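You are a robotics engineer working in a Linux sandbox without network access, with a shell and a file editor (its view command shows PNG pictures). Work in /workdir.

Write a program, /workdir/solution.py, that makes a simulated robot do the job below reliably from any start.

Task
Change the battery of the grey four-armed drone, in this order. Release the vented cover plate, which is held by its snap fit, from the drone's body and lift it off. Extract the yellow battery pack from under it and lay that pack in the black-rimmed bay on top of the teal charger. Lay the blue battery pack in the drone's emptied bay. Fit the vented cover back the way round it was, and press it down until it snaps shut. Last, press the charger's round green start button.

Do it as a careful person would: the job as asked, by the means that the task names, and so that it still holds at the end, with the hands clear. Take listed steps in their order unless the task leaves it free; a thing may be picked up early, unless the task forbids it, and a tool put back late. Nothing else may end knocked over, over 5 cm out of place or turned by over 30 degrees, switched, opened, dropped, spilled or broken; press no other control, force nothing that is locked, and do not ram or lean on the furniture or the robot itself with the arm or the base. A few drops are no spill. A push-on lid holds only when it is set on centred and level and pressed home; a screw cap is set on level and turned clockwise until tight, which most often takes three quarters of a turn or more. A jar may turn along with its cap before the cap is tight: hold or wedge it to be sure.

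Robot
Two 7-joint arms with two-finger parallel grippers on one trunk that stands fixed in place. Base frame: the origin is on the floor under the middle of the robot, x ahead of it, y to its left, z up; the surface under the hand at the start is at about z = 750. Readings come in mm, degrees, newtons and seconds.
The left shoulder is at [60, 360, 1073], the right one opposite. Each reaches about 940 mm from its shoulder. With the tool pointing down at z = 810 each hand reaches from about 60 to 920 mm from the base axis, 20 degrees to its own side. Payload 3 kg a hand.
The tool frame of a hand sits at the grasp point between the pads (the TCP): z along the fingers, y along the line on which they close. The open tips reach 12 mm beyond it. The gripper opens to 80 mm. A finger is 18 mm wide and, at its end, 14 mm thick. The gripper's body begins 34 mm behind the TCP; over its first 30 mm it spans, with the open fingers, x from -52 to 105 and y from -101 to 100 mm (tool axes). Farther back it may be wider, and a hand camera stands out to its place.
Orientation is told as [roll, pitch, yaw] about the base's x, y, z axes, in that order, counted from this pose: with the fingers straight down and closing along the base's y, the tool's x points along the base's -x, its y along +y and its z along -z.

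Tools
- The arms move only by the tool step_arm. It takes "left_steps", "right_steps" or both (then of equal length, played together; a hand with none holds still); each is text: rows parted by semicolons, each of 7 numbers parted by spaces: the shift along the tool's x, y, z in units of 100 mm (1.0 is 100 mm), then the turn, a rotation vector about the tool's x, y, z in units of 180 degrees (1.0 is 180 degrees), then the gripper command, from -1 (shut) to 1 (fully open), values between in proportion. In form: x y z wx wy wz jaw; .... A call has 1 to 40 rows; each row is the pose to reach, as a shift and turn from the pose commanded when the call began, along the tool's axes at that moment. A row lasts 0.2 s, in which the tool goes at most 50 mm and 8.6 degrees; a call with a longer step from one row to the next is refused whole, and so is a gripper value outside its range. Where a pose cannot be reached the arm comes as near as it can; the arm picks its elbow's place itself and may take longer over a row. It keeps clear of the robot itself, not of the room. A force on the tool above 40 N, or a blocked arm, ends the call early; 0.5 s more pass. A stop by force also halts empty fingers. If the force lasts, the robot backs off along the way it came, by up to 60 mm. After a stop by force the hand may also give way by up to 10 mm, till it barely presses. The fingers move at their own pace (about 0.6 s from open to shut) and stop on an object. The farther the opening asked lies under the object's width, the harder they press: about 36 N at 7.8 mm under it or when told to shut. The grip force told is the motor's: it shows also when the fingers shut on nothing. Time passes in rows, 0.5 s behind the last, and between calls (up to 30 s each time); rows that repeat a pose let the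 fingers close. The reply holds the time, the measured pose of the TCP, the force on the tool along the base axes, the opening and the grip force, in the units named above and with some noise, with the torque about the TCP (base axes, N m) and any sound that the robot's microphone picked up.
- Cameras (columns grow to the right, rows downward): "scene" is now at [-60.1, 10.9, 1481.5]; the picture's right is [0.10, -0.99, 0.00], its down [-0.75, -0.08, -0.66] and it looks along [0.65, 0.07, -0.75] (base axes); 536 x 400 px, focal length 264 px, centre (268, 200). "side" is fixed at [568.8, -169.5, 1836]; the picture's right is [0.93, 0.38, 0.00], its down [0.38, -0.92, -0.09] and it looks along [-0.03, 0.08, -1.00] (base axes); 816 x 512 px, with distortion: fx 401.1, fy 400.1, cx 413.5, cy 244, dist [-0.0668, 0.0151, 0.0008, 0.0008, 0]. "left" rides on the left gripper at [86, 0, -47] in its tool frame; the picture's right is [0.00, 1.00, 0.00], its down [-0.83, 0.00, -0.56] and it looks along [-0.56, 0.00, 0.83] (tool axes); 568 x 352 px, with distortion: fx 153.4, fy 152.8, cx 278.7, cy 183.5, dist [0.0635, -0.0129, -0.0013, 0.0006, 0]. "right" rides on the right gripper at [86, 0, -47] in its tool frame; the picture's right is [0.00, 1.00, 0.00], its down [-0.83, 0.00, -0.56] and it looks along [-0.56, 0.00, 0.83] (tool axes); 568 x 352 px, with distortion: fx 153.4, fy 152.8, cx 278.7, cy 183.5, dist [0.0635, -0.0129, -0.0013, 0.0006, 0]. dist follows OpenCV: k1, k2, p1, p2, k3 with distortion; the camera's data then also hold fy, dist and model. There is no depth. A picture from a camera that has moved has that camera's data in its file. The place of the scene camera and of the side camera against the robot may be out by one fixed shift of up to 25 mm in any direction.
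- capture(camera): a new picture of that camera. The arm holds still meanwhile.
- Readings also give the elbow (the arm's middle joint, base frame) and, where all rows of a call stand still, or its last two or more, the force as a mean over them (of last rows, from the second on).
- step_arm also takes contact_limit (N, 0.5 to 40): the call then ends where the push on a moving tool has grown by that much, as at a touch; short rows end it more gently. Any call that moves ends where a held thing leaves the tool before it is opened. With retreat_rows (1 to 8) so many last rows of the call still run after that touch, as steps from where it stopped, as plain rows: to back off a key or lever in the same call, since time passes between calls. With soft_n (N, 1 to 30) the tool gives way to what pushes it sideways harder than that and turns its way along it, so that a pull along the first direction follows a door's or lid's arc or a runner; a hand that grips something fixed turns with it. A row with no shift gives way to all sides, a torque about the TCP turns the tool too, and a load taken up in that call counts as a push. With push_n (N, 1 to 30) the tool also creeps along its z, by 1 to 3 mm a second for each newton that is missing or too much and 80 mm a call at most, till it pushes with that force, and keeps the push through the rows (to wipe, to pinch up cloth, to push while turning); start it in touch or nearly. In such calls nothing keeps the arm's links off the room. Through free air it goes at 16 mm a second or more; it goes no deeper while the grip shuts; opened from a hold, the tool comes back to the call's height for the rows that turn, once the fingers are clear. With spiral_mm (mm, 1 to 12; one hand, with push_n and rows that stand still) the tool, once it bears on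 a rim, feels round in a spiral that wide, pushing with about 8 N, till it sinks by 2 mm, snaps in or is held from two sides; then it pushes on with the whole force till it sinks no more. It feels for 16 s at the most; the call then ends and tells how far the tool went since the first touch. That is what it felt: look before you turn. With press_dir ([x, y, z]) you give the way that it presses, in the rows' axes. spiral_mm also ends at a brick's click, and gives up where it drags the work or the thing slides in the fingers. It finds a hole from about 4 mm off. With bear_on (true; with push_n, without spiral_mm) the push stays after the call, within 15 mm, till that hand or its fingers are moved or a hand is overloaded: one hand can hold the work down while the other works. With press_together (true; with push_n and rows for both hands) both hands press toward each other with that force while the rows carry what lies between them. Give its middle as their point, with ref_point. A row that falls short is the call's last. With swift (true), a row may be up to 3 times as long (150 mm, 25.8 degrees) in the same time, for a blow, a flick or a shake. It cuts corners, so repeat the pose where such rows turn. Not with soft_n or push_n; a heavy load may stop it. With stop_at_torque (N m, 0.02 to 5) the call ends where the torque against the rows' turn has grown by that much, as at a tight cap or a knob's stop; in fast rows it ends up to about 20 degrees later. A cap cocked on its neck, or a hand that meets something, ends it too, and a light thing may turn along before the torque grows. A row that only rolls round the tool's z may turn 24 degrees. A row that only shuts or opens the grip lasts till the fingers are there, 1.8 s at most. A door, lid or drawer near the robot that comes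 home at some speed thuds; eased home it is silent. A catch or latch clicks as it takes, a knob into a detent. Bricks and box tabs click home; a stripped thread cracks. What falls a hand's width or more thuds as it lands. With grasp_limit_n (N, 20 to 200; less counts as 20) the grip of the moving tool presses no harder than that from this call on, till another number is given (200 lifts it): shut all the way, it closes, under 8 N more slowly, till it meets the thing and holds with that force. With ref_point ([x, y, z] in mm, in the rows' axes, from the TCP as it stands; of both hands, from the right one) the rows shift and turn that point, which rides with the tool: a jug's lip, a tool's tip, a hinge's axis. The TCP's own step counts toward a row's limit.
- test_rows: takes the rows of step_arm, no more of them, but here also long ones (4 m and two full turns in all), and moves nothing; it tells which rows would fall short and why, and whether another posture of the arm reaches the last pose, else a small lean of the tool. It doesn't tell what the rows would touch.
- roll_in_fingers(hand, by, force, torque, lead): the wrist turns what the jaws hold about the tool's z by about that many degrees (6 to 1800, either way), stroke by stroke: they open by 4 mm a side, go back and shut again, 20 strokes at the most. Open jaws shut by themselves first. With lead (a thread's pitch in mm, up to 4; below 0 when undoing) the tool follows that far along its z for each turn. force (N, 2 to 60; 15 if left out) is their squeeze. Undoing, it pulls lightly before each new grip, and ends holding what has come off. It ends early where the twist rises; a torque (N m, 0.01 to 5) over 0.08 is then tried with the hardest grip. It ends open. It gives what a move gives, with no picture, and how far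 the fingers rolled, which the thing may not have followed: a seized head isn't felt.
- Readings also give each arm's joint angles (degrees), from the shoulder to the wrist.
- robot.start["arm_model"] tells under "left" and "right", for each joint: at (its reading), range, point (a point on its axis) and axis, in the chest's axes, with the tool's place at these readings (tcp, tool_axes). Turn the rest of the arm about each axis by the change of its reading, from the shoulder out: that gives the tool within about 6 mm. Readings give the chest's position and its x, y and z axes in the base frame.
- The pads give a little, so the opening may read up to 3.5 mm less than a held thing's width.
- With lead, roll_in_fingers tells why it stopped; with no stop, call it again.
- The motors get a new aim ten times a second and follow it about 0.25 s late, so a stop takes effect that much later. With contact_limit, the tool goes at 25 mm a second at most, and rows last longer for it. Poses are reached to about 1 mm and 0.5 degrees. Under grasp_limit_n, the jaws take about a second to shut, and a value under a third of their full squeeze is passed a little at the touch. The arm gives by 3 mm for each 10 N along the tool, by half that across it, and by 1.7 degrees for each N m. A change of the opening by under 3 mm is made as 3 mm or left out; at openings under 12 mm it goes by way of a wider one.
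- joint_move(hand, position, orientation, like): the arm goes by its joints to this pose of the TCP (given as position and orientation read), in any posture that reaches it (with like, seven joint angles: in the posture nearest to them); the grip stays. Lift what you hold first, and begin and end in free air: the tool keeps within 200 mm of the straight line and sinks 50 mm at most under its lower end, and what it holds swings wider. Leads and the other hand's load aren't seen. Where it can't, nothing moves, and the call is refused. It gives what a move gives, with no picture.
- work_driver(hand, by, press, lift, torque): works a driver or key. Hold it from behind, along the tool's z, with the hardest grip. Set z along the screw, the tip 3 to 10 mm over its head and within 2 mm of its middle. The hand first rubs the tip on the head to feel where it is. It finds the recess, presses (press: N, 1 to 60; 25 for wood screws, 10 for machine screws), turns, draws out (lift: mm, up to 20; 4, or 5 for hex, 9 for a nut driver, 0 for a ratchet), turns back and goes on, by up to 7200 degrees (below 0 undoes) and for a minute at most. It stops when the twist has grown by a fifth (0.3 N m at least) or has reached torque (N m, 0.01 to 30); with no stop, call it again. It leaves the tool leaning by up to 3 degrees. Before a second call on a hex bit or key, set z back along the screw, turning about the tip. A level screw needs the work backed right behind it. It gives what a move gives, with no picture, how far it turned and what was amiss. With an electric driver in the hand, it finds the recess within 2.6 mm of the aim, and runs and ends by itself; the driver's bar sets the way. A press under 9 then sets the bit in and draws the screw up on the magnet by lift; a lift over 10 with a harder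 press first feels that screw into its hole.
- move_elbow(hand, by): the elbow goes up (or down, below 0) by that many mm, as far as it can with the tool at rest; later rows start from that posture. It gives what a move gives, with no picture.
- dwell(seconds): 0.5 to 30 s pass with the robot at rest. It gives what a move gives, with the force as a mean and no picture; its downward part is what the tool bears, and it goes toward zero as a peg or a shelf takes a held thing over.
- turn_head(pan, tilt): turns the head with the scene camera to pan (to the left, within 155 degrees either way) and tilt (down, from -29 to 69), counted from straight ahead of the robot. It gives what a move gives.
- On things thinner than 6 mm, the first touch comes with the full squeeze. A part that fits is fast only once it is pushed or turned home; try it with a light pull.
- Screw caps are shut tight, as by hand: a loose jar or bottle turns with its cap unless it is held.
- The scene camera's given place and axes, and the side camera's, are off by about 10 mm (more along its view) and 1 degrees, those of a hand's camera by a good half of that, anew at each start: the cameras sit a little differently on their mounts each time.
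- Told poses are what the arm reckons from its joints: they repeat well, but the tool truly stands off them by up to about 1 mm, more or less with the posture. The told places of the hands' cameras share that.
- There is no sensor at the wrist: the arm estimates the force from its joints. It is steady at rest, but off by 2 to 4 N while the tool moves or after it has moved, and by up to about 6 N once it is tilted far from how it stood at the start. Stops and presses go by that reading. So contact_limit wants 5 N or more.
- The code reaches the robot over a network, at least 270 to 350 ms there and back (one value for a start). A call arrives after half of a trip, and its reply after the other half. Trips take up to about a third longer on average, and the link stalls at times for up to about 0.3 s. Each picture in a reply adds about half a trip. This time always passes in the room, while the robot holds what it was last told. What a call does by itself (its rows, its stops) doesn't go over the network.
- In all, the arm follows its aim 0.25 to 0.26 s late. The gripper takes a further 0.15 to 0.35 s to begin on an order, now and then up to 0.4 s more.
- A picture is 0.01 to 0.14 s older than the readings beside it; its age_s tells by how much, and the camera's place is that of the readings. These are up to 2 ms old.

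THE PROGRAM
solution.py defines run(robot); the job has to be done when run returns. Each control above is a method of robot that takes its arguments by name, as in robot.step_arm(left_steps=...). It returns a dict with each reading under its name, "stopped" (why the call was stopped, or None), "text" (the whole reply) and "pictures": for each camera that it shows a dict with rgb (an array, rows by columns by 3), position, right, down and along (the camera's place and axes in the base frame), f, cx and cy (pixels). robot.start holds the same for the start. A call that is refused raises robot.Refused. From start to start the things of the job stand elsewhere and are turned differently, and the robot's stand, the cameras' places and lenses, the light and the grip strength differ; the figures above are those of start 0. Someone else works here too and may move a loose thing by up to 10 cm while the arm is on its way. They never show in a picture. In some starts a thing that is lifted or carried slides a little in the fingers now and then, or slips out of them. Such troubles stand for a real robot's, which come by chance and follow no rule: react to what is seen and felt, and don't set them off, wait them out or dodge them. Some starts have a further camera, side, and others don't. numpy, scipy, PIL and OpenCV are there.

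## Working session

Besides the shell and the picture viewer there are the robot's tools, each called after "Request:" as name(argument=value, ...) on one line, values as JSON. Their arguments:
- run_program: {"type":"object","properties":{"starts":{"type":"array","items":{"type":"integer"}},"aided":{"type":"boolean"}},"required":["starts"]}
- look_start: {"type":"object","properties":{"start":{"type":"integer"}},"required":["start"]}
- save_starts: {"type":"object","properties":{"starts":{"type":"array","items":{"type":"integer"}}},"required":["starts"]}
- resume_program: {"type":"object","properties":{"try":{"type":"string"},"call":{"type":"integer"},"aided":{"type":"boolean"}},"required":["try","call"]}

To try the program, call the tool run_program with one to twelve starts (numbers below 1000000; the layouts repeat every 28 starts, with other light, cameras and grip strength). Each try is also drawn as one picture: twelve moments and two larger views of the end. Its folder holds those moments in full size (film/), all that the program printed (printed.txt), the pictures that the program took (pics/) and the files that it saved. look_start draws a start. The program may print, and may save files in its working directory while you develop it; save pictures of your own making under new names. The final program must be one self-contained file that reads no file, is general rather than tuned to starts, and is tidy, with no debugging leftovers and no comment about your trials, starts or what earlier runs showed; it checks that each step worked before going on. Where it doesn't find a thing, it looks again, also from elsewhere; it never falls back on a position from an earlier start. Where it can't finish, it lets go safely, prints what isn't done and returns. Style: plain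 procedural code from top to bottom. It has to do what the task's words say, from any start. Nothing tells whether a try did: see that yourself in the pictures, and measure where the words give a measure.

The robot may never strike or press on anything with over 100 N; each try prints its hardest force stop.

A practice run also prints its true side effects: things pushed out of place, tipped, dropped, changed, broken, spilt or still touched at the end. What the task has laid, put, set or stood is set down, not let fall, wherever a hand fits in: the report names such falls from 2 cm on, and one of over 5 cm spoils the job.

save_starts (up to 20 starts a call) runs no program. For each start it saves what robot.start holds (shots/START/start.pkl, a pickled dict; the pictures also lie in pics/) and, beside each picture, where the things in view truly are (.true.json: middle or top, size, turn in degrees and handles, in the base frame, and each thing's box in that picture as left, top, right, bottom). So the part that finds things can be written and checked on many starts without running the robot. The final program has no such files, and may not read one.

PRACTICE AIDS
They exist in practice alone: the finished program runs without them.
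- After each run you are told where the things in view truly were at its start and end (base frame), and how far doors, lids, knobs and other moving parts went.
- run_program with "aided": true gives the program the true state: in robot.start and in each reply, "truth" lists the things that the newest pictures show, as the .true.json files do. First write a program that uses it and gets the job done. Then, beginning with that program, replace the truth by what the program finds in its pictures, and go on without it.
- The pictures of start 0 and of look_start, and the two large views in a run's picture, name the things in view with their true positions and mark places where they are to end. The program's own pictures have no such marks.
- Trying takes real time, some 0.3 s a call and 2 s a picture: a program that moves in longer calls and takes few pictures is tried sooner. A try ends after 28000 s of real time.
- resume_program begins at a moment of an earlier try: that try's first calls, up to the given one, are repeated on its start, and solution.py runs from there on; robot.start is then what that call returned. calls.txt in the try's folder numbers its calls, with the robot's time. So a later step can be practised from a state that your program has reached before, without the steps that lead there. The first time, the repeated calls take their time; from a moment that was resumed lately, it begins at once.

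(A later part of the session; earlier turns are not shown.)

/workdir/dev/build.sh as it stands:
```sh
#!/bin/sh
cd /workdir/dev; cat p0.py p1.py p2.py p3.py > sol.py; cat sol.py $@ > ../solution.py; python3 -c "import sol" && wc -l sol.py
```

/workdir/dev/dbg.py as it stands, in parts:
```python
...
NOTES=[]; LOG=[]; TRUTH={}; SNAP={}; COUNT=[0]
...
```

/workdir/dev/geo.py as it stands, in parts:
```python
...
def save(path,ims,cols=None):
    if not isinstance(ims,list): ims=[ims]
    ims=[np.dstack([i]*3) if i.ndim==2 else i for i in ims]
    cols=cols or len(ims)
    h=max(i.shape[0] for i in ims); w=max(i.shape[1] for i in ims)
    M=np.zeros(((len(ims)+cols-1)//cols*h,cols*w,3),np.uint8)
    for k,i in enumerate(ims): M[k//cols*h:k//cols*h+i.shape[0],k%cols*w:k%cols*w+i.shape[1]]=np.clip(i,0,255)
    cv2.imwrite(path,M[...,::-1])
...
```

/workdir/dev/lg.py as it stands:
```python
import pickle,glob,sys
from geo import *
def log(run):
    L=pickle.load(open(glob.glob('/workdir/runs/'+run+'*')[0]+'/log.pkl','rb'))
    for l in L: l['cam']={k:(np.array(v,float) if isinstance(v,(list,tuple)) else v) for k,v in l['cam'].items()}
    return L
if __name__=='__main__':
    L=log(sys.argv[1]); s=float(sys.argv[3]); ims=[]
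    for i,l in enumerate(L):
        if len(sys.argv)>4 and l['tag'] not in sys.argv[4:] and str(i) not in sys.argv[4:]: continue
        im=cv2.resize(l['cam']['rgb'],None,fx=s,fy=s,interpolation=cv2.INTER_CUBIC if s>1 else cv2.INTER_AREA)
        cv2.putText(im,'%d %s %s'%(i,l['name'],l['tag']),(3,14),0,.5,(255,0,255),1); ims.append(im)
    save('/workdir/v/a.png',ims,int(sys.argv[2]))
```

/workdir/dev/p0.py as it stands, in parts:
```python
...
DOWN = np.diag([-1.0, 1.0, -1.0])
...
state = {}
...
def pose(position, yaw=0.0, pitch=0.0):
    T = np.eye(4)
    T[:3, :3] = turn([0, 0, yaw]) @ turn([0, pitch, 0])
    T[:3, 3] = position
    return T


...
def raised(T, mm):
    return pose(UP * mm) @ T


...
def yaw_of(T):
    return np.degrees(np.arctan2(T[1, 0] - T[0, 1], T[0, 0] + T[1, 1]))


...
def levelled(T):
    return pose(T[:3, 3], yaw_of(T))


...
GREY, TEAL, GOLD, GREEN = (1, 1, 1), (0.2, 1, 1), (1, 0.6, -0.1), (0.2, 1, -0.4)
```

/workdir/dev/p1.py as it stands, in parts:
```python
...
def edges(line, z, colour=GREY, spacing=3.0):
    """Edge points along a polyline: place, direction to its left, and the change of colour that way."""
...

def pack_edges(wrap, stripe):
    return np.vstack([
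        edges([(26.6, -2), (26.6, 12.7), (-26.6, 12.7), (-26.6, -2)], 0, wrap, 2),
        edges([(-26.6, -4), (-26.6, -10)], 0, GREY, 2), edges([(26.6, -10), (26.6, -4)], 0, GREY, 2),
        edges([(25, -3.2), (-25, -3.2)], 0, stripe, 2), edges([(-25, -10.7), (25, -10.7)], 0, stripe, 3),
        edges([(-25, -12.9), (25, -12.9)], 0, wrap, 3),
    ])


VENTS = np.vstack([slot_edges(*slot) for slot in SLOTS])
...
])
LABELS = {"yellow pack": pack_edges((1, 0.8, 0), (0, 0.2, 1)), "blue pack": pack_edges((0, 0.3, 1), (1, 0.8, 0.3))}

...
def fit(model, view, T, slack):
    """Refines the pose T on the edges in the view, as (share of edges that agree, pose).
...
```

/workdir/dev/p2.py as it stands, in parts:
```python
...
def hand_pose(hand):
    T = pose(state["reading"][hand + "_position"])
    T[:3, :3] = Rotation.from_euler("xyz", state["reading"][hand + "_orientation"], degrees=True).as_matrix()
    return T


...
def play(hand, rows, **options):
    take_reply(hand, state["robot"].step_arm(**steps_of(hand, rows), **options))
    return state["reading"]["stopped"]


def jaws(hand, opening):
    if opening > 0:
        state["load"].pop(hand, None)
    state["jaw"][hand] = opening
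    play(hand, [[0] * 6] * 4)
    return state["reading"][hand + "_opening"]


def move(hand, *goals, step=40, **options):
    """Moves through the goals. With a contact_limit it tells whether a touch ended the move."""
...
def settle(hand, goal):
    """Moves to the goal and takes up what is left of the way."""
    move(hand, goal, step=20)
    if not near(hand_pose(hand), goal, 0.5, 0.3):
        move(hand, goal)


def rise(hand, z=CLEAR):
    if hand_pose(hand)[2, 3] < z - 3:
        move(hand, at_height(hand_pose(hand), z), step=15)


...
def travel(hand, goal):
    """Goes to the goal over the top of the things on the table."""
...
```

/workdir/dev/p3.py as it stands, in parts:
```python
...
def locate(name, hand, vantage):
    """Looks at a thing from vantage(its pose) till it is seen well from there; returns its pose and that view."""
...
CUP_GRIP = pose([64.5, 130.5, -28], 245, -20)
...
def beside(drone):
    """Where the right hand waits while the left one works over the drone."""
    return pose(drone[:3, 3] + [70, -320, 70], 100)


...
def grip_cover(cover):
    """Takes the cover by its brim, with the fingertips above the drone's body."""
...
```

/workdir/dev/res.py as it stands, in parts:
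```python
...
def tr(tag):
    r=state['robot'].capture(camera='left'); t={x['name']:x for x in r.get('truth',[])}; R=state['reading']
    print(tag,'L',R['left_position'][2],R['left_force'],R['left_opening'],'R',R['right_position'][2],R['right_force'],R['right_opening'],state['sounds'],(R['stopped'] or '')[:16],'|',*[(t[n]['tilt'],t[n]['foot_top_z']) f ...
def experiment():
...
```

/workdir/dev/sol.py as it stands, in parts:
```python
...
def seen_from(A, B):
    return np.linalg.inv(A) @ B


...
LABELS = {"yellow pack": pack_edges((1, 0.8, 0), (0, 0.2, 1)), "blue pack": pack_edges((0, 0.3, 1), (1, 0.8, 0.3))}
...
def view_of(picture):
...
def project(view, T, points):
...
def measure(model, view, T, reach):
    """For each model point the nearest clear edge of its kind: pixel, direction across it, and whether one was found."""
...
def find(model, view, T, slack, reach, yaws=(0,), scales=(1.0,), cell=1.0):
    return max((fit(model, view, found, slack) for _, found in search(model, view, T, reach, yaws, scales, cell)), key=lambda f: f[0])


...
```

```bash
cd /workdir/runs; for r in 021_start{3,8,9,10,11}; do echo $r; sed -n "/== release/,/== lay the yel/p" $r/notes.txt | grep  "recognise\|left.* o6\|o3[12]" | sed 's/ j\[[^]]*\]//; s/step_ //' | cut -c1-130 | tail -7 | head -5; done; sed -n "/== lay the yel/,\$p" 021_start10/notes.txt | grep -v "step_" | cut -c1-190; cat 021_start10/printed.txt
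```

```text
021_start3
    recognise(cover) -> 1.59 [ 364.5  169.   803.8    0.1   -0.2 -102. ]  0.6s
41 74s left [357.1, 142.5, 797.9] [-0.1, 0.2, -100.7] F[1.0, 0.8, 0.6] o69.2  
43 79s right [479.9, 78.7, 775.9] [0.0, -19.8, 143.1] F[-3.9, -2.5, 2.8] o31.8  
44 80s left [356.6, 141.9, 807.9] [0.0, 0.2, -101.8] F[0.4, 0.4, -0.1] o68.8 pop 
48 87s left [356.0, 141.8, 832.2] [0.0, 0.3, -101.7] F[0.1, 0.0, -1.9] o68.8  
021_start8
44 80s left [407.3, 192.4, 800.5] [-0.4, 0.1, -100.1] F[3.8, 2.4, -5.8] o69.4  
    recognise(cover) -> 1.58 [ 414.4  219.7  803.5   -0.1   -0.1 -101.7]  0.7s
60 106s left [406.6, 192.2, 797.6] [0.1, -0.2, -100.1] F[0.5, -0.9, 1.0] o69.0  
62 112s right [529.4, 128.7, 774.8] [0.0, -20.3, 143.4] F[-2.1, -1.5, 0.5] o32.0  
63 113s left [406.1, 192.1, 806.9] [-0.2, -0.3, -100.7] F[-0.4, -1.2, -0.5] o69.0 pop 
021_start9
    recognise(cover) -> 1.58 [ 364.5  170.1  804.2   -0.    -0.1 -102.1]  0.8s
40 74s left [356.8, 143.9, 798.2] [0.1, -0.2, -100.8] F[-0.7, 0.2, -1.3] o69.6  
42 79s right [478.3, 79.3, 775.5] [0.2, -20.4, 143.2] F[-0.8, -1.4, 0.6] o31.9  
43 80s left [355.8, 143.0, 807.3] [0.0, 0.1, -101.2] F[0.1, 0.0, -1.7] o69.4 pop 
47 87s left [356.6, 143.1, 831.0] [0.0, 0.0, -101.2] F[0.1, -0.2, -2.2] o69.4  
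021_start10
    recognise(cover) -> 1.61 [ 364.3  168.7  804.5    0.     0.  -102.6]  0.8s
40 73s left [356.7, 141.6, 798.0] [0.1, 0.0, -101.5] F[-0.5, 0.3, -0.4] o69.8  
42 79s right [478.0, 77.7, 776.1] [-0.1, -20.1, 142.1] F[-0.2, 0.6, 0.1] o31.8  
43 80s left [355.9, 141.5, 807.8] [0.2, -0.1, -101.4] F[-0.2, 1.1, -1.9] o69.6 pop 
47 86s left [356.5, 141.4, 832.1] [0.1, 0.0, -101.5] F[-0.5, -1.2, -1.3] o69.4  
021_start11
    recognise(cover) -> 1.60 [ 364.3  170.   804.8    0.1   -0.1 -102.7]  0.8s
41 76s left [355.6, 142.6, 799.7] [-0.2, -0.1, -101.0] F[-1.2, -1.9, 2.5] o68.5  
43 81s right [477.2, 77.5, 776.5] [0.0, -20.0, 142.3] F[-2.4, -0.4, -0.3] o31.7  
44 82s left [355.1, 142.9, 808.5] [-0.1, 0.0, -101.7] F[-1.9, -0.9, -0.1] o67.8 pop 
48 89s left [354.7, 143.0, 832.3] [-0.1, 0.0, -101.6] F[-1.1, 0.3, -0.6] o67.6  
== lay the yellow pack in the charger @48
52 capture right #11 yellow [364, 169, 790] -90 t0 blue ba[473, -262, 760] 144 t0 vented [389, 398, 831] -90 t0
    recognise(yellow pack) -> 1.43 [364.2 169.3 800.3  -0.   -0.  -90.4]  0.4s
55 capture right #12 yellow [364, 169, 790] -90 t0 blue ba[473, -262, 760] 144 t0 vented [389, 398, 831] -90 t0
    recognise(yellow pack) -> 1.43 [364.2 169.3 800.3  -0.   -0.  -90.3]  0.3s
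57 capture right #13 yellow [364, 169, 790] -90 t0 blue ba[473, -262, 760] 144 t0 vented [389, 398, 831] -90 t0
    recognise(yellow pack) -> 1.43 [364.3 169.5 800.3  -0.   -0.  -90.4]  0.2s
66 capture right #14 yellow [772, -280, 841] -90 t1 blue ba[473, -262, 760] 144 t0 drone b[364, 169, 753] -102 tNone vented [389, 398, 831] -90 t0
    recognise(charger) -> 1.39 [ 811.  -343.5  780.4   -0.1   -0.1  -91. ]  2.5s
69 capture right #15 yellow [783, -305, 841] -91 t1 blue ba[473, -262, 760] 144 t0 drone b[364, 169, 753] -102 tNone vented [389, 398, 831] -90 t0
    recognise(charger) -> 1.41 [ 811.5 -343.5  780.5   -0.1   -0.1  -90.8]  0.4s
    pack_in_hand() -> [  5.6  -0.1  -7.6   0.   -1.2 179.8]  0.3s
71 capture right #16 yellow [812, -351, 822] -91 t2 blue ba[473, -262, 760] 144 t0 vented [389, 398, 831] -90 t0
    recognise(charger) -> 1.42 [ 811.9 -343.5  779.3   -0.1   -0.3  -90.7]  0.6s
    pack_in_hand() -> [  5.6   0.1  -8.   -0.   -1.1 179.7]  0.3s
102 capture right #17 yellow [812, -346, 790] -90 t0 blue ba[473, -262, 760] 144 t0 drone b[364, 169, 753] -102 tNone vented [389, 398, 831] -91 t0
    recognise(charger) -> 1.25 [ 811.4 -346.2  781.1   -0.1   -0.1  -90.7]  0.7s
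    recognise(yellow pack) -> 1.33 [ 811.3 -345.   800.3   -0.    -0.   -91.3]  0.3s
== lay the blue pack in the drone @104
106 capture scene #18 yellow [812, -346, 790] -90 t0 blue ba[473, -262, 760] 144 t0 drone b[364, 169, 753] -102 tNone vented [389, 398, 831] -91 t0
    spot(blue pack) -> [ 478. -264.  770.    0.    0.  140.]  1.9s
109 capture right #19 yellow [812, -346, 790] -90 t0 blue ba[473, -262, 760] 144 t0 drone b[364, 169, 753] -102 tNone vented [389, 398, 831] -91 t0
    recognise(blue pack) -> 1.42 [ 472.  -261.8  770.3    0.    -0.   143.2]  0.2s
111 capture right #20 yellow [812, -346, 790] -90 t0 blue ba[473, -262, 760] 144 t0 drone b[364, 169, 753] -102 tNone vented [389, 398, 831] -91 t0
    recognise(blue pack) -> 1.43 [ 472.3 -262.   770.3   -0.    -0.   143.4]  0.3s
121 capture right #21 yellow [812, -346, 790] -90 t0 blue ba[371, 195, 834] -102 t0 drone b[364, 169, 753] -102 tNone vented [389, 398, 831] -91 t0
    recognise(drone) -> 1.60 [ 363.4  169.3  804.2   -0.1   -0.1 -102.8]  0.8s
    pack_in_hand() -> [ -0.1  -0.2  -0.5  -0.   -0.8 179.9]  0.4s
123 capture right #22 yellow [812, -346, 790] -90 t0 blue ba[363, 169, 812] -102 t1 drone b[364, 169, 753] -102 tNone vented [389, 398, 831] -91 t0
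    recognise(drone) -> 1.31 [ 363.6  168.9  804.2   -0.1   -0.1 -102.8]  0.8s
    pack_in_hand() -> [  -0.1   -0.1   -1.    -0.1   -0.9 -180. ]  0.4s
131 capture right #23 yellow [812, -346, 790] -90 t0 blue ba[364, 170, 763] -103 t0 drone b[364, 169, 753] -102 tNone vented [389, 398, 831] -91 t0
    recognise(drone) -> 1.87 [ 363.7  169.2  804.1   -0.1   -0.1 -102.8]  0.5s
    recognise(blue pack) -> 1.23 [ 363.7  169.9  773.3   -0.    -0.  -103. ]  0.2s
== snap the cover back on @131
135 capture right #24 yellow [812, -346, 790] -90 t0 blue ba[364, 170, 763] -103 t0 drone b[364, 169, 753] -102 tNone vented [388, 398, 830] -91 t0
    recognise(drone) -> 1.89 [ 363.6  169.2  804.5   -0.1   -0.1 -102.8]  0.5s
139 capture left #25 yellow [812, -346, 790] -90 t0 blue ba[364, 170, 763] -103 t0 drone b[364, 169, 753] -102 tNone vented [369, 170, 830] -90 t1
    cover_in_hand() -> [-28.1   2.1   6.6  -0.   -0.1  -2. ]  27.1s
142 capture left #26 yellow [812, -346, 790] -90 t0 blue ba[364, 170, 763] -103 t0 drone b[364, 169, 753] -102 tNone vented [369, 170, 808] -90 t0
    cover_in_hand() -> [-28.4   1.7   6.3  -0.   -0.1  -2. ]  1.7s
148 capture left #27 yellow [812, -346, 790] -90 t0 blue ba[364, 170, 763] -103 t0 drone b[364, 169, 753] -102 tNone vented [368, 170, 797] -90 t0
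    recognise(cover) -> 1.56 [ 363.1  167.6  805.4    0.1   -0.  -102.3]  0.8s
== press the start button @155
157 test right hand would fall short: row 25, 26 (row 25: joint 2, 7 at its end (1 is at the shoulder); short by 2.0 mm and 11.0 degrees; another posture of the arm reac
158 273s joint right [472.1, -321.8, 901.8] [-0.2, -0.1, -88.9] F[0.3, 0.0, -1.6] o0.0 j[-11, -4, 17, 153, 2, 31, 92]  
161 capture right #28 yellow [812, -346, 790] -90 t0 blue ba[364, 170, 763] -103 t0 drone b[364, 169, 753] -102 tNone
    recognise(charger) -> 1.45 [ 810.7 -344.3  780.6   -0.1    0.1  -90.8]  0.3s
== draw the hand back @172
The battery is changed and the charger started.
```

```bash
cd /workdir/dev; cat > x2.py <<'E'

def rel(hand,d,w=(0,0,0),n=2,hold=3,**o):
    T=hand_pose(hand); M=DOWN@T[:3,:3].T; v=np.r_[M@np.array(d,float)/100,DOWN@np.array(w,float)/180]
    play(hand,[list(v*(k+1)/n) for k in range(n)]+[list(v)]*hold,**o)
B={}
def show(tag,base=False):
    R=state['reading']; D=state['known']['drone'][:3,:3]
    x=np.r_[D.T@R['left_force'],D.T@R['left_wrist_torque']*10,D.T@R['right_force'],D.T@R['right_wrist_torque']*10]
    if base: B['x']=x
    x=x-B['x']
    NOTES.append('#  %s L %.1f r%.1f o%.1f F%s T%s | R %.1f F%s T%s %s %s'%(tag,R['left_position'][2],R['left_orientation'][0],R['left_opening'],x[:3],x[3:6],R['right_position'][2],x[6:9],x[9:],R.get('heard') or '',(R['stopped'] or '')[:16]))
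def cycle(mode,dz):
    NOTES.append('# %s %s'%(mode,dz))
    jaws("left", 80)
    cover = levelled(locate("cover", "left", over_cover)[0])
    drone = state["known"]["drone"] = cover @ np.linalg.inv(state["link"])
    cup = drone @ CUP_GRIP
    jaws("right", 56); travel("right", cup @ pose([0, 0, 60]))
    grip_cover(raised(cover,dz)); grip=hand_pose('left')
    move("right", cup, step=10); jaws('right',0); show('shut %s %s'%(state['reading']['left_gripper_force'],state['latched']),True)
    for k in range(8):
        if not state['latched']: break
        rel('left',*MODES[mode]); show(k)
    if state['latched']: move('left',grip,step=1); jaws('left',80)
    else: move('left',raised(grip,8),step=2); show('up')
    jaws("right", 56); move("right", hand_pose("right") @ pose([0, 0, 70]), beside(drone))
    if state['latched']: return
    move('left',raised(grip,1),step=2,contact_limit=6); jaws('left',80)
    cover, _ = locate("cover", "left", over_cover)
    jaws("left", 0); settle("left", levelled(cover) @ pose([0, 0, 20]))
    move("left", levelled(cover) @ pose([0, 0, 2]), step=2, contact_limit=12); rise('left')
MODES={'slow':([0,0,1.2],),'roll+':([0,0,0],[.8,0,0]),'roll-':([0,0,0],[-.8,0,0]),'pitch+':([0,0,0.3],[0,1,0]),'pitch-':([0,0,0.8],[0,-1,0]),'yaw':([0,0,0],[0,0,1])}
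def experiment():
  for mode,dz in (('slow',0),('slow',1.2),('roll+',0),('roll-',0),('pitch+',0),('pitch-',0),('slow',-.5),('slow',.6)):
    try: cycle(mode,dz)
    except Setback as e: NOTES.append('# !! %s'%e)
E
python3 res.py 021_start1 30 x2.py
```

```text
917 sol.py
[0, 1, 30, 48, 68, 88, 121, 151, 175, 194]
```

Request:
resume_program(try="021_start1", call=30)

```text
start 1: the program ran to its end; ended at 385 s after 203 calls; force stops 1, the hardest at 40 N; side effects: drone frame is still touched; picture: runs/022_start1/film.png
truly, at the start (base frame, mm): drone frame middle [415.0, 187.0, 780.0], turned -90.0 degrees; yellow battery pack middle [415.0, 169.0, 790.0], turned -90.0 degrees; charger bay top [862.0, -344.0, 780.0], turned -90.0 degrees; blue battery pack middle [413.0, -232.0, 760.0], turned -125.0 degrees; drone battery bay top [415.0, 169.0, 753.0], turned -102.0 degrees; charger start button middle [796.0, -420.0, 782.0], slid to -0.0 (shut 0.0, open 2.0); vented cover middle [419.0, 171.0, 796.0], turned -90.0 degrees; space key middle [615.0, 167.0, 755.0], slid to -0.0 (shut 0.0, open 1.0); left alt key middle [612.0, 237.0, 755.0], slid to -0.0 (shut 0.0, open 1.0); letter v key middle [632.0, 196.0, 756.0], slid to -0.0 (shut 0.0, open 1.0); letter c key middle [631.0, 214.0, 756.0], slid to -0.0 (shut 0.0, open 1.0); letter b key middle [632.0, 177.0, 756.0], slid to -0.0 (shut 0.0, open 1.0); function key middle [611.0, 262.0, 755.0], slid to -0.0 (shut 0.0, open 1.0); letter x key middle [630.0, 233.0, 756.0], slid to -0.0 (shut 0.0, open 1.0); letter n key middle [633.0, 159.0, 756.0], slid to -0.0 (shut 0.0, open 1.0); letter z key middle [629.0, 251.0, 756.0], slid to -0.0 (shut 0.0, open 1.0)
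truly, at the end (base frame, mm): drone frame middle [410.0, 189.0, 780.0], turned -91.0 degrees; yellow battery pack middle [410.0, 172.0, 790.0], turned -90.0 degrees; charger bay top [862.0, -344.0, 780.0], turned -90.0 degrees; blue battery pack middle [413.0, -232.0, 760.0], turned -125.0 degrees; drone battery bay top [409.0, 172.0, 753.0], turned -103.0 degrees; charger start button middle [796.0, -420.0, 782.0], slid to -0.0 (shut 0.0, open 2.0); vented cover middle [417.0, 172.0, 795.0], turned -92.0 degrees; menu key middle [618.0, 73.0, 755.0], slid to -0.0 (shut 0.0, open 1.0); right alt key middle [617.0, 98.0, 755.0], slid to -0.0 (shut 0.0, open 1.0); right control key middle [619.0, 48.0, 755.0], slid to -0.0 (shut 0.0, open 1.0); slash key middle [636.0, 85.0, 756.0], slid to -0.0 (shut 0.0, open 1.0); left arrow key middle [620.0, 18.0, 755.0], slid to -0.0 (shut 0.0, open 1.0); dot key middle [635.0, 104.0, 756.0], slid to -0.0 (shut 0.0, open 1.0); right shift key middle [637.0, 55.0, 756.0], slid to -0.0 (shut 0.0, open 1.0); comma key middle [634.0, 122.0, 756.0], slid to -0.0 (shut 0.0, open 1.0); down arrow key middle [621.0, 0.0, 755.0], slid to -0.0 (shut 0.0, open 1.0)
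truly, parts that move: charger start button slides from 0 (shut) to 2 (open) mm: -0 at the start, -0 to -0 on the way, -0 at the end; space key slides from 0 (shut) to 1 (open) mm: -0 at the start, -0 to -0 on the way, -0 at the end; left alt key slides from 0 (shut) to 1 (open) mm: -0 at the start, -0 to -0 on the way, -0 at the end; letter v key slides from 0 (shut) to 1 (open) mm: -0 at the start, -0 to -0 on the way, -0 at the end; letter c key slides from 0 (shut) to 1 (open) mm: -0 at the start, -0 to -0 on the way, -0 at the end; letter b key slides from 0 (shut) to 1 (open) mm: -0 at the start, -0 to -0 on the way, -0 at the end; function key slides from 0 (shut) to 1 (open) mm: -0 at the start, -0 to -0 on the way, -0 at the end; letter x key slides from 0 (shut) to 1 (open) mm: -0 at the start, -0 to -0 on the way, -0 at the end
```

```bash
cd /workdir/runs; grep '^#' $(ls -d 0*| tail -1)/notes.txt | sed 's/  */ /g; s/\[ /[/g'
```

```text
# slow 0
# shut 20.2 True L 798.2 r-0.2 o69.8 F[0. 0. 0.] T[0. 0. 0.] | R 776.8 F[0. 0. 0.] T[0. 0. 0.] 
# 0 L 798.5 r-0.3 o69.8 F[0.7 0.2 -3. ] T[-0.4 0.4 0.4] | R 777.0 F[-0.2 0.1 0.2] T[-0.5 -0. 0.3] 
# 1 L 799.7 r-0.5 o69.8 F[0.3 0.4 -2.4] T[-2.9 -0.4 0.6] | R 778.0 F[-0.5 0.5 0. ] T[-0.2 -0.1 0. ] 
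# 2 L 800.3 r-0.6 o69.6 F[-0.1 1.8 -4.8] T[-4.3 -0.3 0.3] | R 778.3 F[-1.1 -0.5 1.4] T[-0.9 -0.2 -0.8] 
# 3 L 801.6 r-0.8 o69.6 F[-0.2 2.3 -7.3] T[-4.5 1.2 1.2] | R 778.7 F[-0.6 -1.1 2.6] T[-1.1 -0. -0.5] 
# 4 L 801.9 r-0.9 o69.6 F[-0. 2.5 -7.6] T[-4.8 1.2 1.3] | R 778.8 F[-0.7 -1.4 2.8] T[-1.1 0.2 -0.6] 
# 5 L 805.4 r-0.2 o69.6 F[1.5 0. -1.6] T[-0. 0.1 -1.9] | R 777.4 F[-1.4 1.1 -0.6] T[-0.2 -1.9 0.2] pop 
# up L 806.3 r-0.2 o69.6 F[1. 0.9 -1.3] T[-3. 2.3 -0.9] | R 777.4 F[-1.7 1.1 -0.8] T[-0.1 -2.2 0.1] 
# slow 1.2
# shut 19.6 True L 800.3 r-0.1 o69.6 F[0. 0. 0.] T[0. 0. 0.] | R 778.1 F[0. 0. 0.] T[0. 0. 0.] 
# 0 L 800.6 r-0.1 o69.6 F[0.2 0.6 -2. ] T[-0.5 0.8 -0.3] | R 778.3 F[0. -0.1 0.6] T[-0.3 -0.3 -0.3] 
# 1 L 802.5 r0.2 o69.6 F[0.6 -0.6 -0.6] T[0.6 1. -0.8] | R 778.2 F[-0.4 1.7 0. ] T[-1.8 -0.4 0.6] pop 
# up L 808.8 r-0.3 o69.6 F[0.6 0.4 0.4] T[0.2 0.4 -2.1] | R 778.2 F[-0.2 1.7 -0.1] T[-1.6 -0. 0.4] 
# roll+ 0
# shut 19.7 False L 799.1 r-0.1 o69.4 F[0. 0. 0.] T[0. 0. 0.] | R 777.4 F[0. 0. 0.] T[0. 0. 0.] 
# up L 806.8 r-0.1 o69.4 F[-0.8 2.5 0.2] T[0. -1.9 -3. ] | R 777.4 F[-0.4 -0.7 0.1] T[-0.2 -0. -0.1] 
# roll- 0
# shut 20.3 True L 799.4 r0.0 o69.4 F[0. 0. 0.] T[0. 0. 0.] | R 778.3 F[0. 0. 0.] T[0. 0. 0.] 
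# 0 L 799.6 r-0.2 o69.4 F[-0.3 -0.6 -0.6] T[2.4 0.8 -0.4] | R 778.1 F[0.4 0.1 -0.1] T[-0.3 -1. -0.1] 
# 1 L 799.7 r-0.5 o69.4 F[0.3 0.7 0.7] T[2.7 1.7 0.5] | R 777.7 F[2.3 -1.1 0.2] T[0.8 0.5 0.2] 
# 2 L 800.0 r-1.1 o69.4 F[-0.8 -0.9 1.9] T[7. 1.4 -0.2] | R 777.3 F[0.3 -1.9 -0.6] T[2.2 -1.2 -0.7] 
# 3 L 800.3 r-1.7 o69.4 F[-0.8 -0.3 1.1] T[7.7 2.1 -0.1] | R 777.3 F[0.1 -2.1 -0.2] T[1.9 -1.5 -1. ] 
# 4 L 801.1 r-3.3 o68.2 F[0.2 1.7 2.9] T[3.1 2.5 2.9] | R 778.3 F[0.5 -4.5 -1.1] T[3.7 -1. -3.6] 
# 5 L 801.4 r-4.0 o67.9 F[2. 2.4 3.3] T[2.2 4.2 1.1] | R 778.3 F[0.2 -4.4 -1. ] T[3. -1.4 -3.3] 
# 6 L 801.8 r-4.7 o67.7 F[-0.8 -0.8 3.8] T[7.3 3.6 0.5] | R 778.0 F[0.2 -4.2 -1.3] T[2.1 -1.8 -3.3] 
# 7 L 801.9 r-4.9 o67.7 F[0.7 0.8 5. ] T[9. 3.5 2. ] | R 777.8 F[0.9 -4. -1. ] T[0.5 -4.2 -2.6] 
# pitch+ 0
# shut 20.1 True L 799.3 r0.2 o69.4 F[0. 0. 0.] T[0. 0. 0.] | R 778.7 F[0. 0. 0.] T[0. 0. 0.] 
# 0 L 799.3 r0.3 o69.4 F[0.5 0.6 -0.3] T[-0.7 0. -1.6] | R 778.6 F[0.2 0.2 0.1] T[0.1 0.3 -0.1] 
# 1 L 799.4 r0.4 o69.4 F[-0.4 0.2 -0.4] T[1.9 -2.4 -1.9] | R 778.5 F[-0. 0.5 0.2] T[-0.4 0.2 0. ] 
# 2 L 799.4 r0.6 o69.4 F[1.6 0.3 0.1] T[-0.5 -1.5 -1. ] | R 778.5 F[0.1 0.5 0.1] T[-0.5 0.5 -0.1] 
# 3 L 799.7 r0.6 o69.4 F[2.1 2. -2. ] T[-0.6 -3.1 -1.5] | R 778.7 F[-2.1 -0.5 -0.5] T[-1.2 0.3 -0.8] 
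# 4 L 800.2 r0.3 o69.4 F[1.7 -0.5 -2.3] T[-0.6 -1.6 -1.5] | R 778.4 F[-2.3 0.2 -0.6] T[-1.1 -0.1 -1.1] 
# 5 L 800.8 r0.5 o69.6 F[1.4 1.8 -4. ] T[-2.1 0. -0.8] | R 778.7 F[-1.8 -0.8 -0.5] T[-1.1 -0.1 -1.5] 
# 6 L 801.0 r0.5 o69.6 F[2. 0.6 -3.6] T[0.4 -1.8 -0.6] | R 778.7 F[-3.1 -1.4 -0.7] T[-1.3 -2.1 -1.9] 
# 7 L 800.8 r0.6 o69.6 F[2.2 0.3 -1.8] T[0.6 0.1 0.4] | R 778.5 F[-2.6 -0.8 -0.8] T[-1.4 -2.6 -1.5] 
# pitch- 0
# shut 19.5 True L 799.7 r0.0 o69.4 F[0. 0. 0.] T[0. 0. 0.] | R 778.3 F[0. 0. 0.] T[0. 0. 0.] 
# 0 L 799.9 r-0.3 o69.4 F[-0.3 -1.8 -1.9] T[-0.9 1.2 -1.1] | R 778.1 F[-1.5 0.3 -0.6] T[0.2 0.6 -0.1] 
# 1 L 800.1 r-0.5 o69.4 F[-1.6 -2.2 -0.5] T[-0.7 0.4 0.3] | R 778.0 F[-1.5 0.1 -1. ] T[-0.1 -0.7 -0.1] 
# 2 L 800.8 r-0.7 o69.4 F[-3.4 -0.5 -3.1] T[-2.3 -1.7 -0.7] | R 778.2 F[-0.4 -0.3 -0.6] T[0.9 0.2 0.5] 
# 3 L 802.5 r0.0 o69.4 F[-0.2 2.1 -2. ] T[-0.2 0.6 -0.3] | R 777.7 F[-1.8 -2.5 -2. ] T[1.3 0.3 -0.8] pop 
# up L 808.2 r-0.1 o69.4 F[-0.7 2. -1.3] T[-0. -0.8 -2.1] | R 777.7 F[-2.1 -3.2 -1.7] T[1.3 0.6 -1. ] 
# slow -0.5
# shut 19.2 True L 799.8 r0.4 o68.4 F[0. 0. 0.] T[0. 0. 0.] | R 777.5 F[0. 0. 0.] T[0. 0. 0.] 
# 0 L 799.9 r0.4 o68.4 F[1.5 -0.3 -1.6] T[0.2 0. -0.1] | R 777.5 F[-0.1 -0.1 -0.1] T[0.1 -0.2 0. ] 
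# 1 L 800.8 r0.2 o67.4 F[1.4 0. 0.1] T[-1.6 0.2 2. ] | R 777.5 F[-0.1 -0.6 -0.1] T[0.3 0.4 -0.2] 
# 2 L 801.8 r0.3 o67.2 F[1.3 -0.2 -2.5] T[-0.9 -0.4 2. ] | R 777.6 F[-0.5 -0.4 0.5] T[-0.6 0.2 -0.8] 
# 3 L 803.1 r0.3 o67.0 F[0.8 0.9 -2.3] T[-1.8 0.5 -0.1] | R 777.7 F[-0.4 0.3 0.6] T[-1.3 0.8 -0.3] 
# 4 L 805.8 r0.1 o62.9 F[2.9 -0.2 3.4] T[-4.6 1.4 0.1] | R 777.4 F[-0.7 1.5 -0.1] T[0.2 0. -0.6] 
# 5 L 806.6 r0.0 o62.2 F[2.5 0.7 0.8] T[-4.3 1. 0.6] | R 777.5 F[-0.3 1.1 -0.1] T[0.5 0.1 -0.7] 
# 6 L 807.6 r0.0 o61.2 F[2.1 -0.1 2.2] T[-1.8 -0.5 -0.3] | R 777.5 F[-0.7 0.4 0. ] T[0.7 -0. -1. ] 
# 7 L 808.5 r0.0 o60.2 F[2. 0.6 -0.3] T[-2.2 -0.4 1.6] | R 777.5 F[-0.5 -0.2 0.1] T[0.2 -0.6 -1.2] 
# !! the left arm can't reach that far
# slow 0.6
# !! the left arm can't reach that far
```

```bash
cd /workdir/dev; cat > dw.py <<'E'
from sol import *
from lg import log
from geo import save
import pickle,glob,sys
np.set_printoptions(precision=2,suppress=True,linewidth=200)
OUT='/workdir/v/a.png'; _L={}
def V(run,i):
    if run not in _L:
        _L[run]=log(run); t={}
        for l in _L[run]: t={**t,**l['truth']}; l['truth']=t
    l=_L[run][i]; v=view_of(l['cam']); v['l']=l; v['raw']=l['cam']['rgb']; v['mount']=l['mount']; return v
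def N(run): V(run,0); return len(_L[run])
def handT(v):
    r=v['l']['reading']; h=v['l']['name']; T=pose(r[h+'_position']); T[:3,:3]=Rotation.from_euler('xyz',r[h+'_orientation'],degrees=True).as_matrix(); return T
def six(E): return np.r_[E[:3,3],Rotation.from_matrix(E[:3,:3]).as_rotvec(degrees=True)]
def overlay(v,model,T,s=2,crop=None,gamma=1,check=True,centre=None):
    im=cv2.resize((255*(v['raw']/255.)**gamma).astype(np.uint8),None,fx=s,fy=s,interpolation=cv2.INTER_CUBIC)
    if model is not None:
        P=project(v,T,model[:,:3]); px,ac,f=measure(model,v,T,1); ok=f&(abs(((P-px)*ac).sum(1))<1)
        for p,o in zip(P,ok): cv2.circle(im,tuple(((p+.5)*s-.5).round().astype(int)),1,(0,255,0) if o or not check else (255,0,0),-1)
    if crop:
        c=(project(v,T,np.zeros((1,3)))[0] if centre is None else np.array(centre))*s; im=cv2.getRectSubPix(im,crop,tuple(map(float,c)))
    return im
E
cat > t6.py <<'E'
from dw import *
ims=[]
for run,i,name in (('021_start10',15,'yellow pack'),('021_start10',16,'yellow pack'),('021_start10',21,'blue pack'),('021_start9',15,'yellow pack'),('021_start11',15,'yellow pack'),('021_start8',16,'yellow pack')):
    v=V(run,i); H=handT(v); g=pose([0,0,-1.2],180)
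    a,P=find(LABELS[name],v,H@g,[5,1,5,1,10,1],14,(0,),np.geomspace(.72,1.08,9))
    t=v['l']['truth'][name.replace(' ',' battery ')]
    print(run,i,a,six(seen_from(H,P)@pose([0,0,0],180)),'true',(np.linalg.inv(H)@np.r_[np.add(t['centre'],[0,0,10]),1])[:3],t['size'])
    ims.append(overlay(v,LABELS[name],P,5,(500,480),centre=(282,205)))
save(OUT,ims,3)
E
python3 t6.py
```

```text
021_start10 15 0.9245283018867925 [ 5.55 -0.13 -7.56 -0.01  1.18 -0.15] true [-1.68 -0.45 -5.1 ] [70.0, 26.0, 20.0]
021_start10 16 0.9150943396226415 [ 5.57  0.1  -7.96  0.04  1.17 -0.23] true [-2.09 -0.32 -6.07] [70.0, 26.0, 20.0]
021_start10 21 0.839622641509434 [-1.4  -0.35  0.3   0.03  0.81 -0.12] true [ 0.5 -0.4 -1.5] [70.0, 26.0, 20.0]
021_start9 15 0.9056603773584906 [ 2.68  1.39 -2.94  0.06 -0.81  0.58] true [ 1.32  0.02 -1.98] [70.0, 26.0, 20.0]
021_start11 15 0.9433962264150944 [ 0.49  0.41 -2.    0.08 -0.33  0.01] true [ 0.71  0.2  -1.29] [70.0, 26.0, 20.0]
021_start8 16 0.9339622641509434 [ 2.12  0.   -2.05  0.11 -0.92 -0.22] true [ 1.3 -0.5 -0.4] [70.0, 26.0, 20.0]
```

View /workdir/v/a.png

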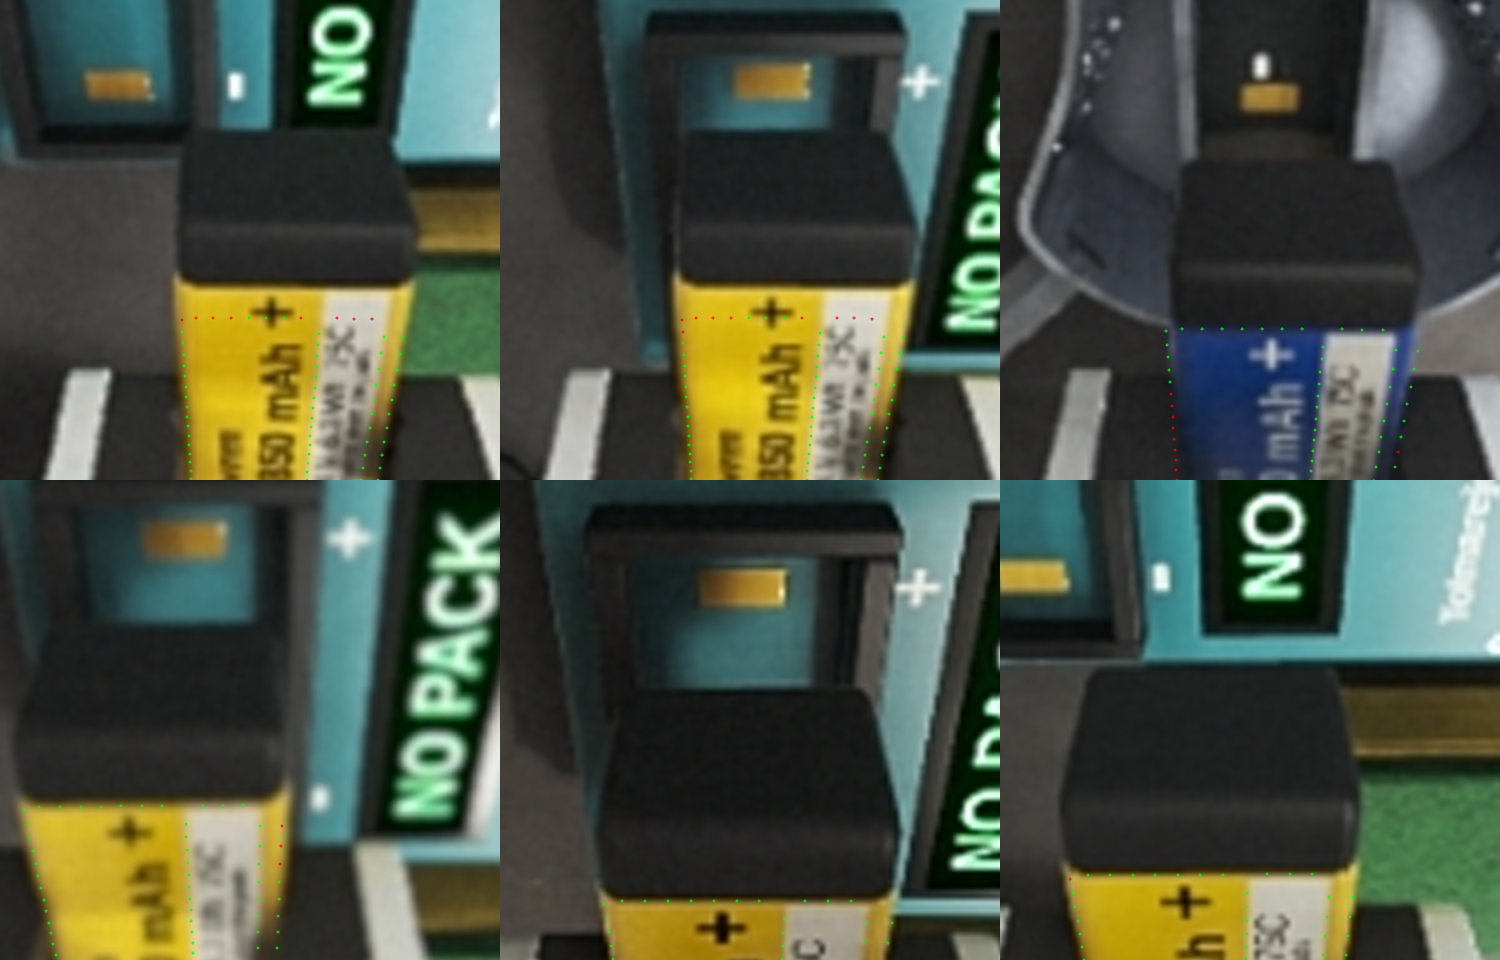

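```bash
cd /workdir/dev; python3 - <<'E'
s=open('p1.py').read()
a=s.index('def pack_edges'); b=s.index('VENTS =')
s=s[:a]+'''def pack_edges(wrap, stripe):
    ends = [edges([(26.6, -2), (26.6, 12)], 0, wrap, 1), edges([(-26.6, 12), (-26.6, -2)], 0, wrap, 1),
            edges([(-26.6, -4), (-26.6, -10)], 0, GREY, 1), edges([(26.6, -10), (26.6, -4)], 0, GREY, 1)]
    sides = [edges([(25, 12.7), (-25, 12.7)], 0, wrap, 2), edges([(-25, -12.9), (25, -12.9)], 0, wrap, 3),
             edges([(25, -3.2), (-25, -3.2)], 0, stripe, 2), edges([(-25, -10.7), (25, -10.7)], 0, stripe, 3)]
    return np.vstack(ends + sides)


'''+s[b:]
open('p1.py','w').write(s)
E
./build.sh dbg.py; cat > t7.py <<'E'
from dw import *
import os,time
for run in sorted(os.path.basename(r) for r in glob.glob('../runs/0[12]*') if os.path.exists(r+'/notes.txt') and os.path.basename(r)[:3] in sys.argv[1:]):
  for i in range(N(run)):
    v=V(run,i)
    if v['l']['name']!='right' or not 22<v['l']['reading']['right_opening']<28: continue
    H=handT(v)
    for name in LABELS:
        t=v['l']['truth'].get(name.replace(' ',' battery '))
        if t is None: continue
        tr=(np.linalg.inv(H)@np.r_[np.add(t['centre'],[0,0,10]),1])[:3]
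        if np.linalg.norm(tr)>20: continue
        g=pose([0,0,-1.2],180 if abs((t['yaw']-yaw_of(H))%360-180)<90 else 0); t0=time.time()
        fits=sorted((fit(LABELS[name],v,H@pose([x,0,z])@g,[5,1,5,1,10,1]) for x in (0,-5,5) for z in (0,-3.5,-7)),key=lambda f:-f[0]); t1=time.time()
        a2,P2=find(LABELS[name],v,H@g,[5,1,5,1,10,1],14,(0,),np.geomspace(.72,1.08,9))
        print(run,i,name[0],'true',tr,'multi %.2f'%fits[0][0],seen_from(H,fits[0][1])[:3,3]-tr,'find %.2f'%a2,seen_from(H,P2)[:3,3]-tr,'%.1f'%(t1-t0))
E
python3 t7.py 017 021
```

```text
916 sol.py
017_start4 14 y true [-0.7  0.1 -0.9] multi 0.94 [ 3.58 -0.36 -2.17] find 0.95 [ 3.21 -0.36 -1.93] 0.4
017_start4 15 y true [-0.5  0.1 -1. ] multi 0.94 [ 2.55 -0.21 -2.53] find 0.94 [ 2.05 -0.2  -2.19] 0.4
017_start4 16 y true [-0.49  0.   -0.81] multi 0.95 [ 2.32 -0.2  -1.79] find 0.95 [ 1.95 -0.19 -1.53] 0.5
017_start4 21 b true [ 0.4   0.09 -1.3 ] multi 0.85 [-1.24 -0.1  -0.  ] find 0.85 [-1.67 -0.1   0.29] 0.5
017_start4 22 b true [-0.13 -0.84 -0.6 ] multi 0.86 [-1.35  0.32 -0.18] find 0.85 [-1.88  0.32  0.18] 0.5
021_start1 13 y true [ 0.2   0.21 -1.  ] multi 0.98 [ 0.99  0.08 -1.45] find 0.98 [ 1.08  0.08 -1.5 ] 0.5
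021_start1 14 y true [ 0.6  0.2 -1.5] multi 0.98 [ 0.75  0.17 -0.62] find 0.97 [ 0.55  0.16 -0.52] 0.5
021_start1 15 y true [ 0.71  0.2  -1.29] multi 0.98 [ 0.31  0.26 -0.99] find 0.94 [-0.07  0.23 -0.79] 0.5
021_start1 20 b true [ 0.56  0.24 -1.3 ] multi 0.88 [-1.25 -0.36  0.31] find 0.88 [-1.22 -0.35  0.29] 0.5
021_start1 21 b true [ 0.52  0.43 -1.4 ] multi 0.84 [-0.89 -0.48  0.1 ] find 0.84 [-0.85 -0.48  0.08] 0.7
021_start10 14 y true [-1.28 -1.5  -4.11] multi 0.95 [ 3.07  0.22 -1.6 ] find 0.93 [ 1.81  0.01 -0.67] 0.5
021_start10 15 y true [-1.68 -0.45 -5.1 ] multi 0.96 [ 2.84  0.18 -1.46] find 0.94 [ 2.53  0.13 -1.23] 0.4
021_start10 16 y true [-2.09 -0.32 -6.07] multi 0.95 [ 3.28  0.28 -0.9 ] find 0.93 [ 2.91  0.22 -0.62] 0.6
021_start10 21 b true [ 0.5 -0.4 -1.5] multi 0.86 [-1.1   0.16  1.26] find 0.85 [-1.88  0.05  1.8 ] 0.7
021_start10 22 b true [ 0.01 -0.1  -1.3 ] multi 0.87 [-1.88 -0.12  1.42] find 0.87 [-2.08 -0.14  1.54] 0.7
021_start11 13 y true [ 0.2   0.21 -1.  ] multi 0.98 [ 0.99  0.08 -1.45] find 0.98 [ 1.08  0.08 -1.5 ] 0.5
021_start11 14 y true [ 0.6  0.2 -1.5] multi 0.98 [ 0.75  0.17 -0.62] find 0.97 [ 0.55  0.16 -0.52] 0.4
021_start11 15 y true [ 0.71  0.2  -1.29] multi 0.98 [ 0.31  0.26 -0.99] find 0.94 [-0.07  0.23 -0.79] 0.6
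021_start11 20 b true [ 0.56  0.24 -1.3 ] multi 0.88 [-1.25 -0.36  0.31] find 0.88 [-1.22 -0.35  0.29] 0.6
021_start11 21 b true [ 0.52  0.43 -1.4 ] multi 0.84 [-0.89 -0.48  0.1 ] find 0.84 [-0.85 -0.48  0.08] 0.7
021_start3 14 y true [-0.59  0.3  -2.1 ] multi 0.96 [ 2.08 -0.25 -1.09] find 0.96 [ 2.22 -0.22 -1.18] 0.6
021_start3 15 y true [-0.8   0.39 -1.2 ] multi 0.97 [ 4.37 -0.35 -2.55] find 0.96 [ 3.48 -0.51 -2.01] 0.5
021_start8 15 y true [ 1.2 -0.   0. ] multi 0.97 [ 1.53  0.03 -2.13] find 0.95 [ 1.39  0.02 -2.05] 0.4
021_start8 16 y true [ 1.3 -0.5 -0.4] multi 0.95 [ 1.06  0.51 -1.79] find 0.96 [ 0.93  0.51 -1.71] 0.5
021_start8 17 y true [ 1.01  0.01 -1.19] multi 0.98 [ 0.52  0.18 -1.29] find 0.98 [ 0.56  0.18 -1.31] 0.4
021_start8 22 b true [-0.45  0.21  0.1 ] multi 0.90 [-0.89 -0.74 -0.53] find 0.90 [-0.97 -0.75 -0.48] 0.5
021_start8 23 b true [-0.22  0.06 -0.2 ] multi 0.94 [-0.6  -0.6  -1.09] find 0.94 [-0.92 -0.61 -0.91] 0.5
021_start9 14 y true [-0.1  0.5 -0.9] multi 0.91 [ 2.66  0.84 -2.02] find 0.90 [ 2.28  0.86 -1.76] 0.5
021_start9 15 y true [ 1.32  0.02 -1.98] multi 0.94 [ 1.73  1.34 -1.21] find 0.93 [ 1.44  1.36 -1.02] 0.5
021_start9 20 b true [-1.94  0.91 -0.09] multi 0.90 [ 0.08  0.58 -0.34] find 0.90 [-0.12  0.6  -0.2 ] 0.4
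021_start9 21 b true [-0.87  0.24 -0.8 ] multi 0.90 [-0.31  1.44 -0.46] find 0.89 [-0.79  1.47 -0.13] 0.7
```

```bash
cd /workdir/dev; sed -i "s|L=pickle.load(open(glob.glob('/workdir/runs/'+run+'\*')\[0\]+'/log.pkl','rb'))|L=pickle.load(open(sorted(glob.glob('/workdir/runs/'+run+'*'))[0]+'/log.pkl','rb'))|" lg.py; python3 - <<'E'
s=open('p1.py').read()
s=s.replace('def pack_edges(wrap, stripe):','def pack_edges(wrap, stripe, half):')
s=s.replace('edges([(25, 12.7), (-25, 12.7)], 0, wrap, 2), edges([(-25, -12.9), (25, -12.9)], 0, wrap, 3)','edges([(25, half), (-25, half)], 0, wrap, 2), edges([(-25, -half), (25, -half)], 0, wrap, 3)')
s=s.replace('(0, 0.2, 1)), "blue','(0, 0.2, 1), 12.4), "blue').replace('(1, 0.8, 0.3))}','(1, 0.8, 0.3), 13.1)}')
open('p1.py','w').write(s)
s=open('t7.py').read()
s=s.replace("for x in (0,-5,5) for z in (0,-3.5,-7)","for x in (0,) for z in (0,)").replace("'multi %.2f'%fits[0][0],seen_from(H,fits[0][1])[:3,3]-tr,","")
open('t7.py','w').write(s)
E
./build.sh dbg.py; python3 t7.py 017 021 | sort -k3,3 -s
```

```text
916 sol.py
017_start4 21 b true [ 0.4   0.09 -1.3 ] find 0.87 [ 0.05 -0.08 -0.89] 0.1
017_start4 22 b true [-0.13 -0.84 -0.6 ] find 0.88 [-0.01  0.35 -1.12] 0.1
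021_start1 24 b true [-1.06 -0.3  -1.8 ] find 0.97 [ 3.25  0.82 -0.38] 0.0
021_start1 25 b true [-0.81 -0.06 -2.3 ] find 0.96 [ 3.09  0.15 -0.12] 0.1
021_start10 21 b true [ 0.5 -0.4 -1.5] find 0.88 [0.04 0.35 0.49] 0.1
021_start10 22 b true [ 0.01 -0.1  -1.3 ] find 0.88 [ 0.32  0.23 -0.09] 0.1
021_start11 20 b true [ 0.56  0.24 -1.3 ] find 0.89 [ 0.49 -0.18 -0.64] 0.1
021_start11 21 b true [ 0.52  0.43 -1.4 ] find 0.86 [ 0.75 -0.32 -0.79] 0.1
021_start8 22 b true [-0.45  0.21  0.1 ] find 0.89 [ 0.85 -0.63 -1.56] 0.0
021_start8 23 b true [-0.22  0.06 -0.2 ] find 0.94 [ 0.93 -0.5  -1.99] 0.0
021_start9 20 b true [-1.94  0.91 -0.09] find 0.91 [ 1.37  0.6  -1.23] 0.0
021_start9 21 b true [-0.87  0.24 -0.8 ] find 0.89 [ 0.66  1.47 -1.14] 0.0
017_start4 14 y true [-0.7  0.1 -0.9] find 0.88 [ 1.81 -0.37 -0.97] 0.1
017_start4 15 y true [-0.5  0.1 -1. ] find 0.87 [ 0.66 -0.21 -1.23] 0.1
017_start4 16 y true [-0.49  0.   -0.81] find 0.88 [ 0.65 -0.2  -0.63] 0.1
021_start1 16 y true [-0.7  0.2 -1.1] find 0.89 [1.64 0.34 0.43] 0.1
021_start1 17 y true [-0.11  0.8  -0.7 ] find 0.90 [1.37 0.1  0.18] 0.1
021_start1 18 y true [-1.67  0.32 -1.53] find 0.90 [ 1.43 -0.02  1.26] 0.1
021_start10 14 y true [-1.28 -1.5  -4.11] find 0.94 [ 0.24 -0.13  0.51] 0.1
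021_start10 15 y true [-1.68 -0.45 -5.1 ] find 0.94 [ 0.61 -0.07  0.22] 0.1
021_start10 16 y true [-2.09 -0.32 -6.07] find 0.91 [ 0.71 -0.03  1.03] 0.1
021_start11 13 y true [ 0.2   0.21 -1.  ] find 0.95 [-1.01 -0.02 -0.36] 0.1
021_start11 14 y true [ 0.6  0.2 -1.5] find 0.96 [-1.14  0.07  0.42] 0.1
021_start11 15 y true [ 0.71  0.2  -1.29] find 0.94 [-1.98  0.14  0.26] 0.1
021_start3 14 y true [-0.59  0.3  -2.1 ] find 0.93 [ 0.49 -0.46 -0.13] 0.1
021_start3 15 y true [-0.8   0.39 -1.2 ] find 0.95 [ 2.1  -0.67 -1.17] 0.1
021_start8 15 y true [ 1.2 -0.   0. ] find 0.92 [-0.09 -0.03 -1.19] 0.1
021_start8 16 y true [ 1.3 -0.5 -0.4] find 0.93 [-0.58  0.46 -0.83] 0.1
021_start8 17 y true [ 1.01  0.01 -1.19] find 0.96 [-1.16  0.14 -0.31] 0.1
021_start9 14 y true [-0.1  0.5 -0.9] find 0.85 [ 0.99  0.89 -0.9 ] 0.1
021_start9 15 y true [ 1.32  0.02 -1.98] find 0.87 [ 0.1   1.39 -0.12] 0.0
```

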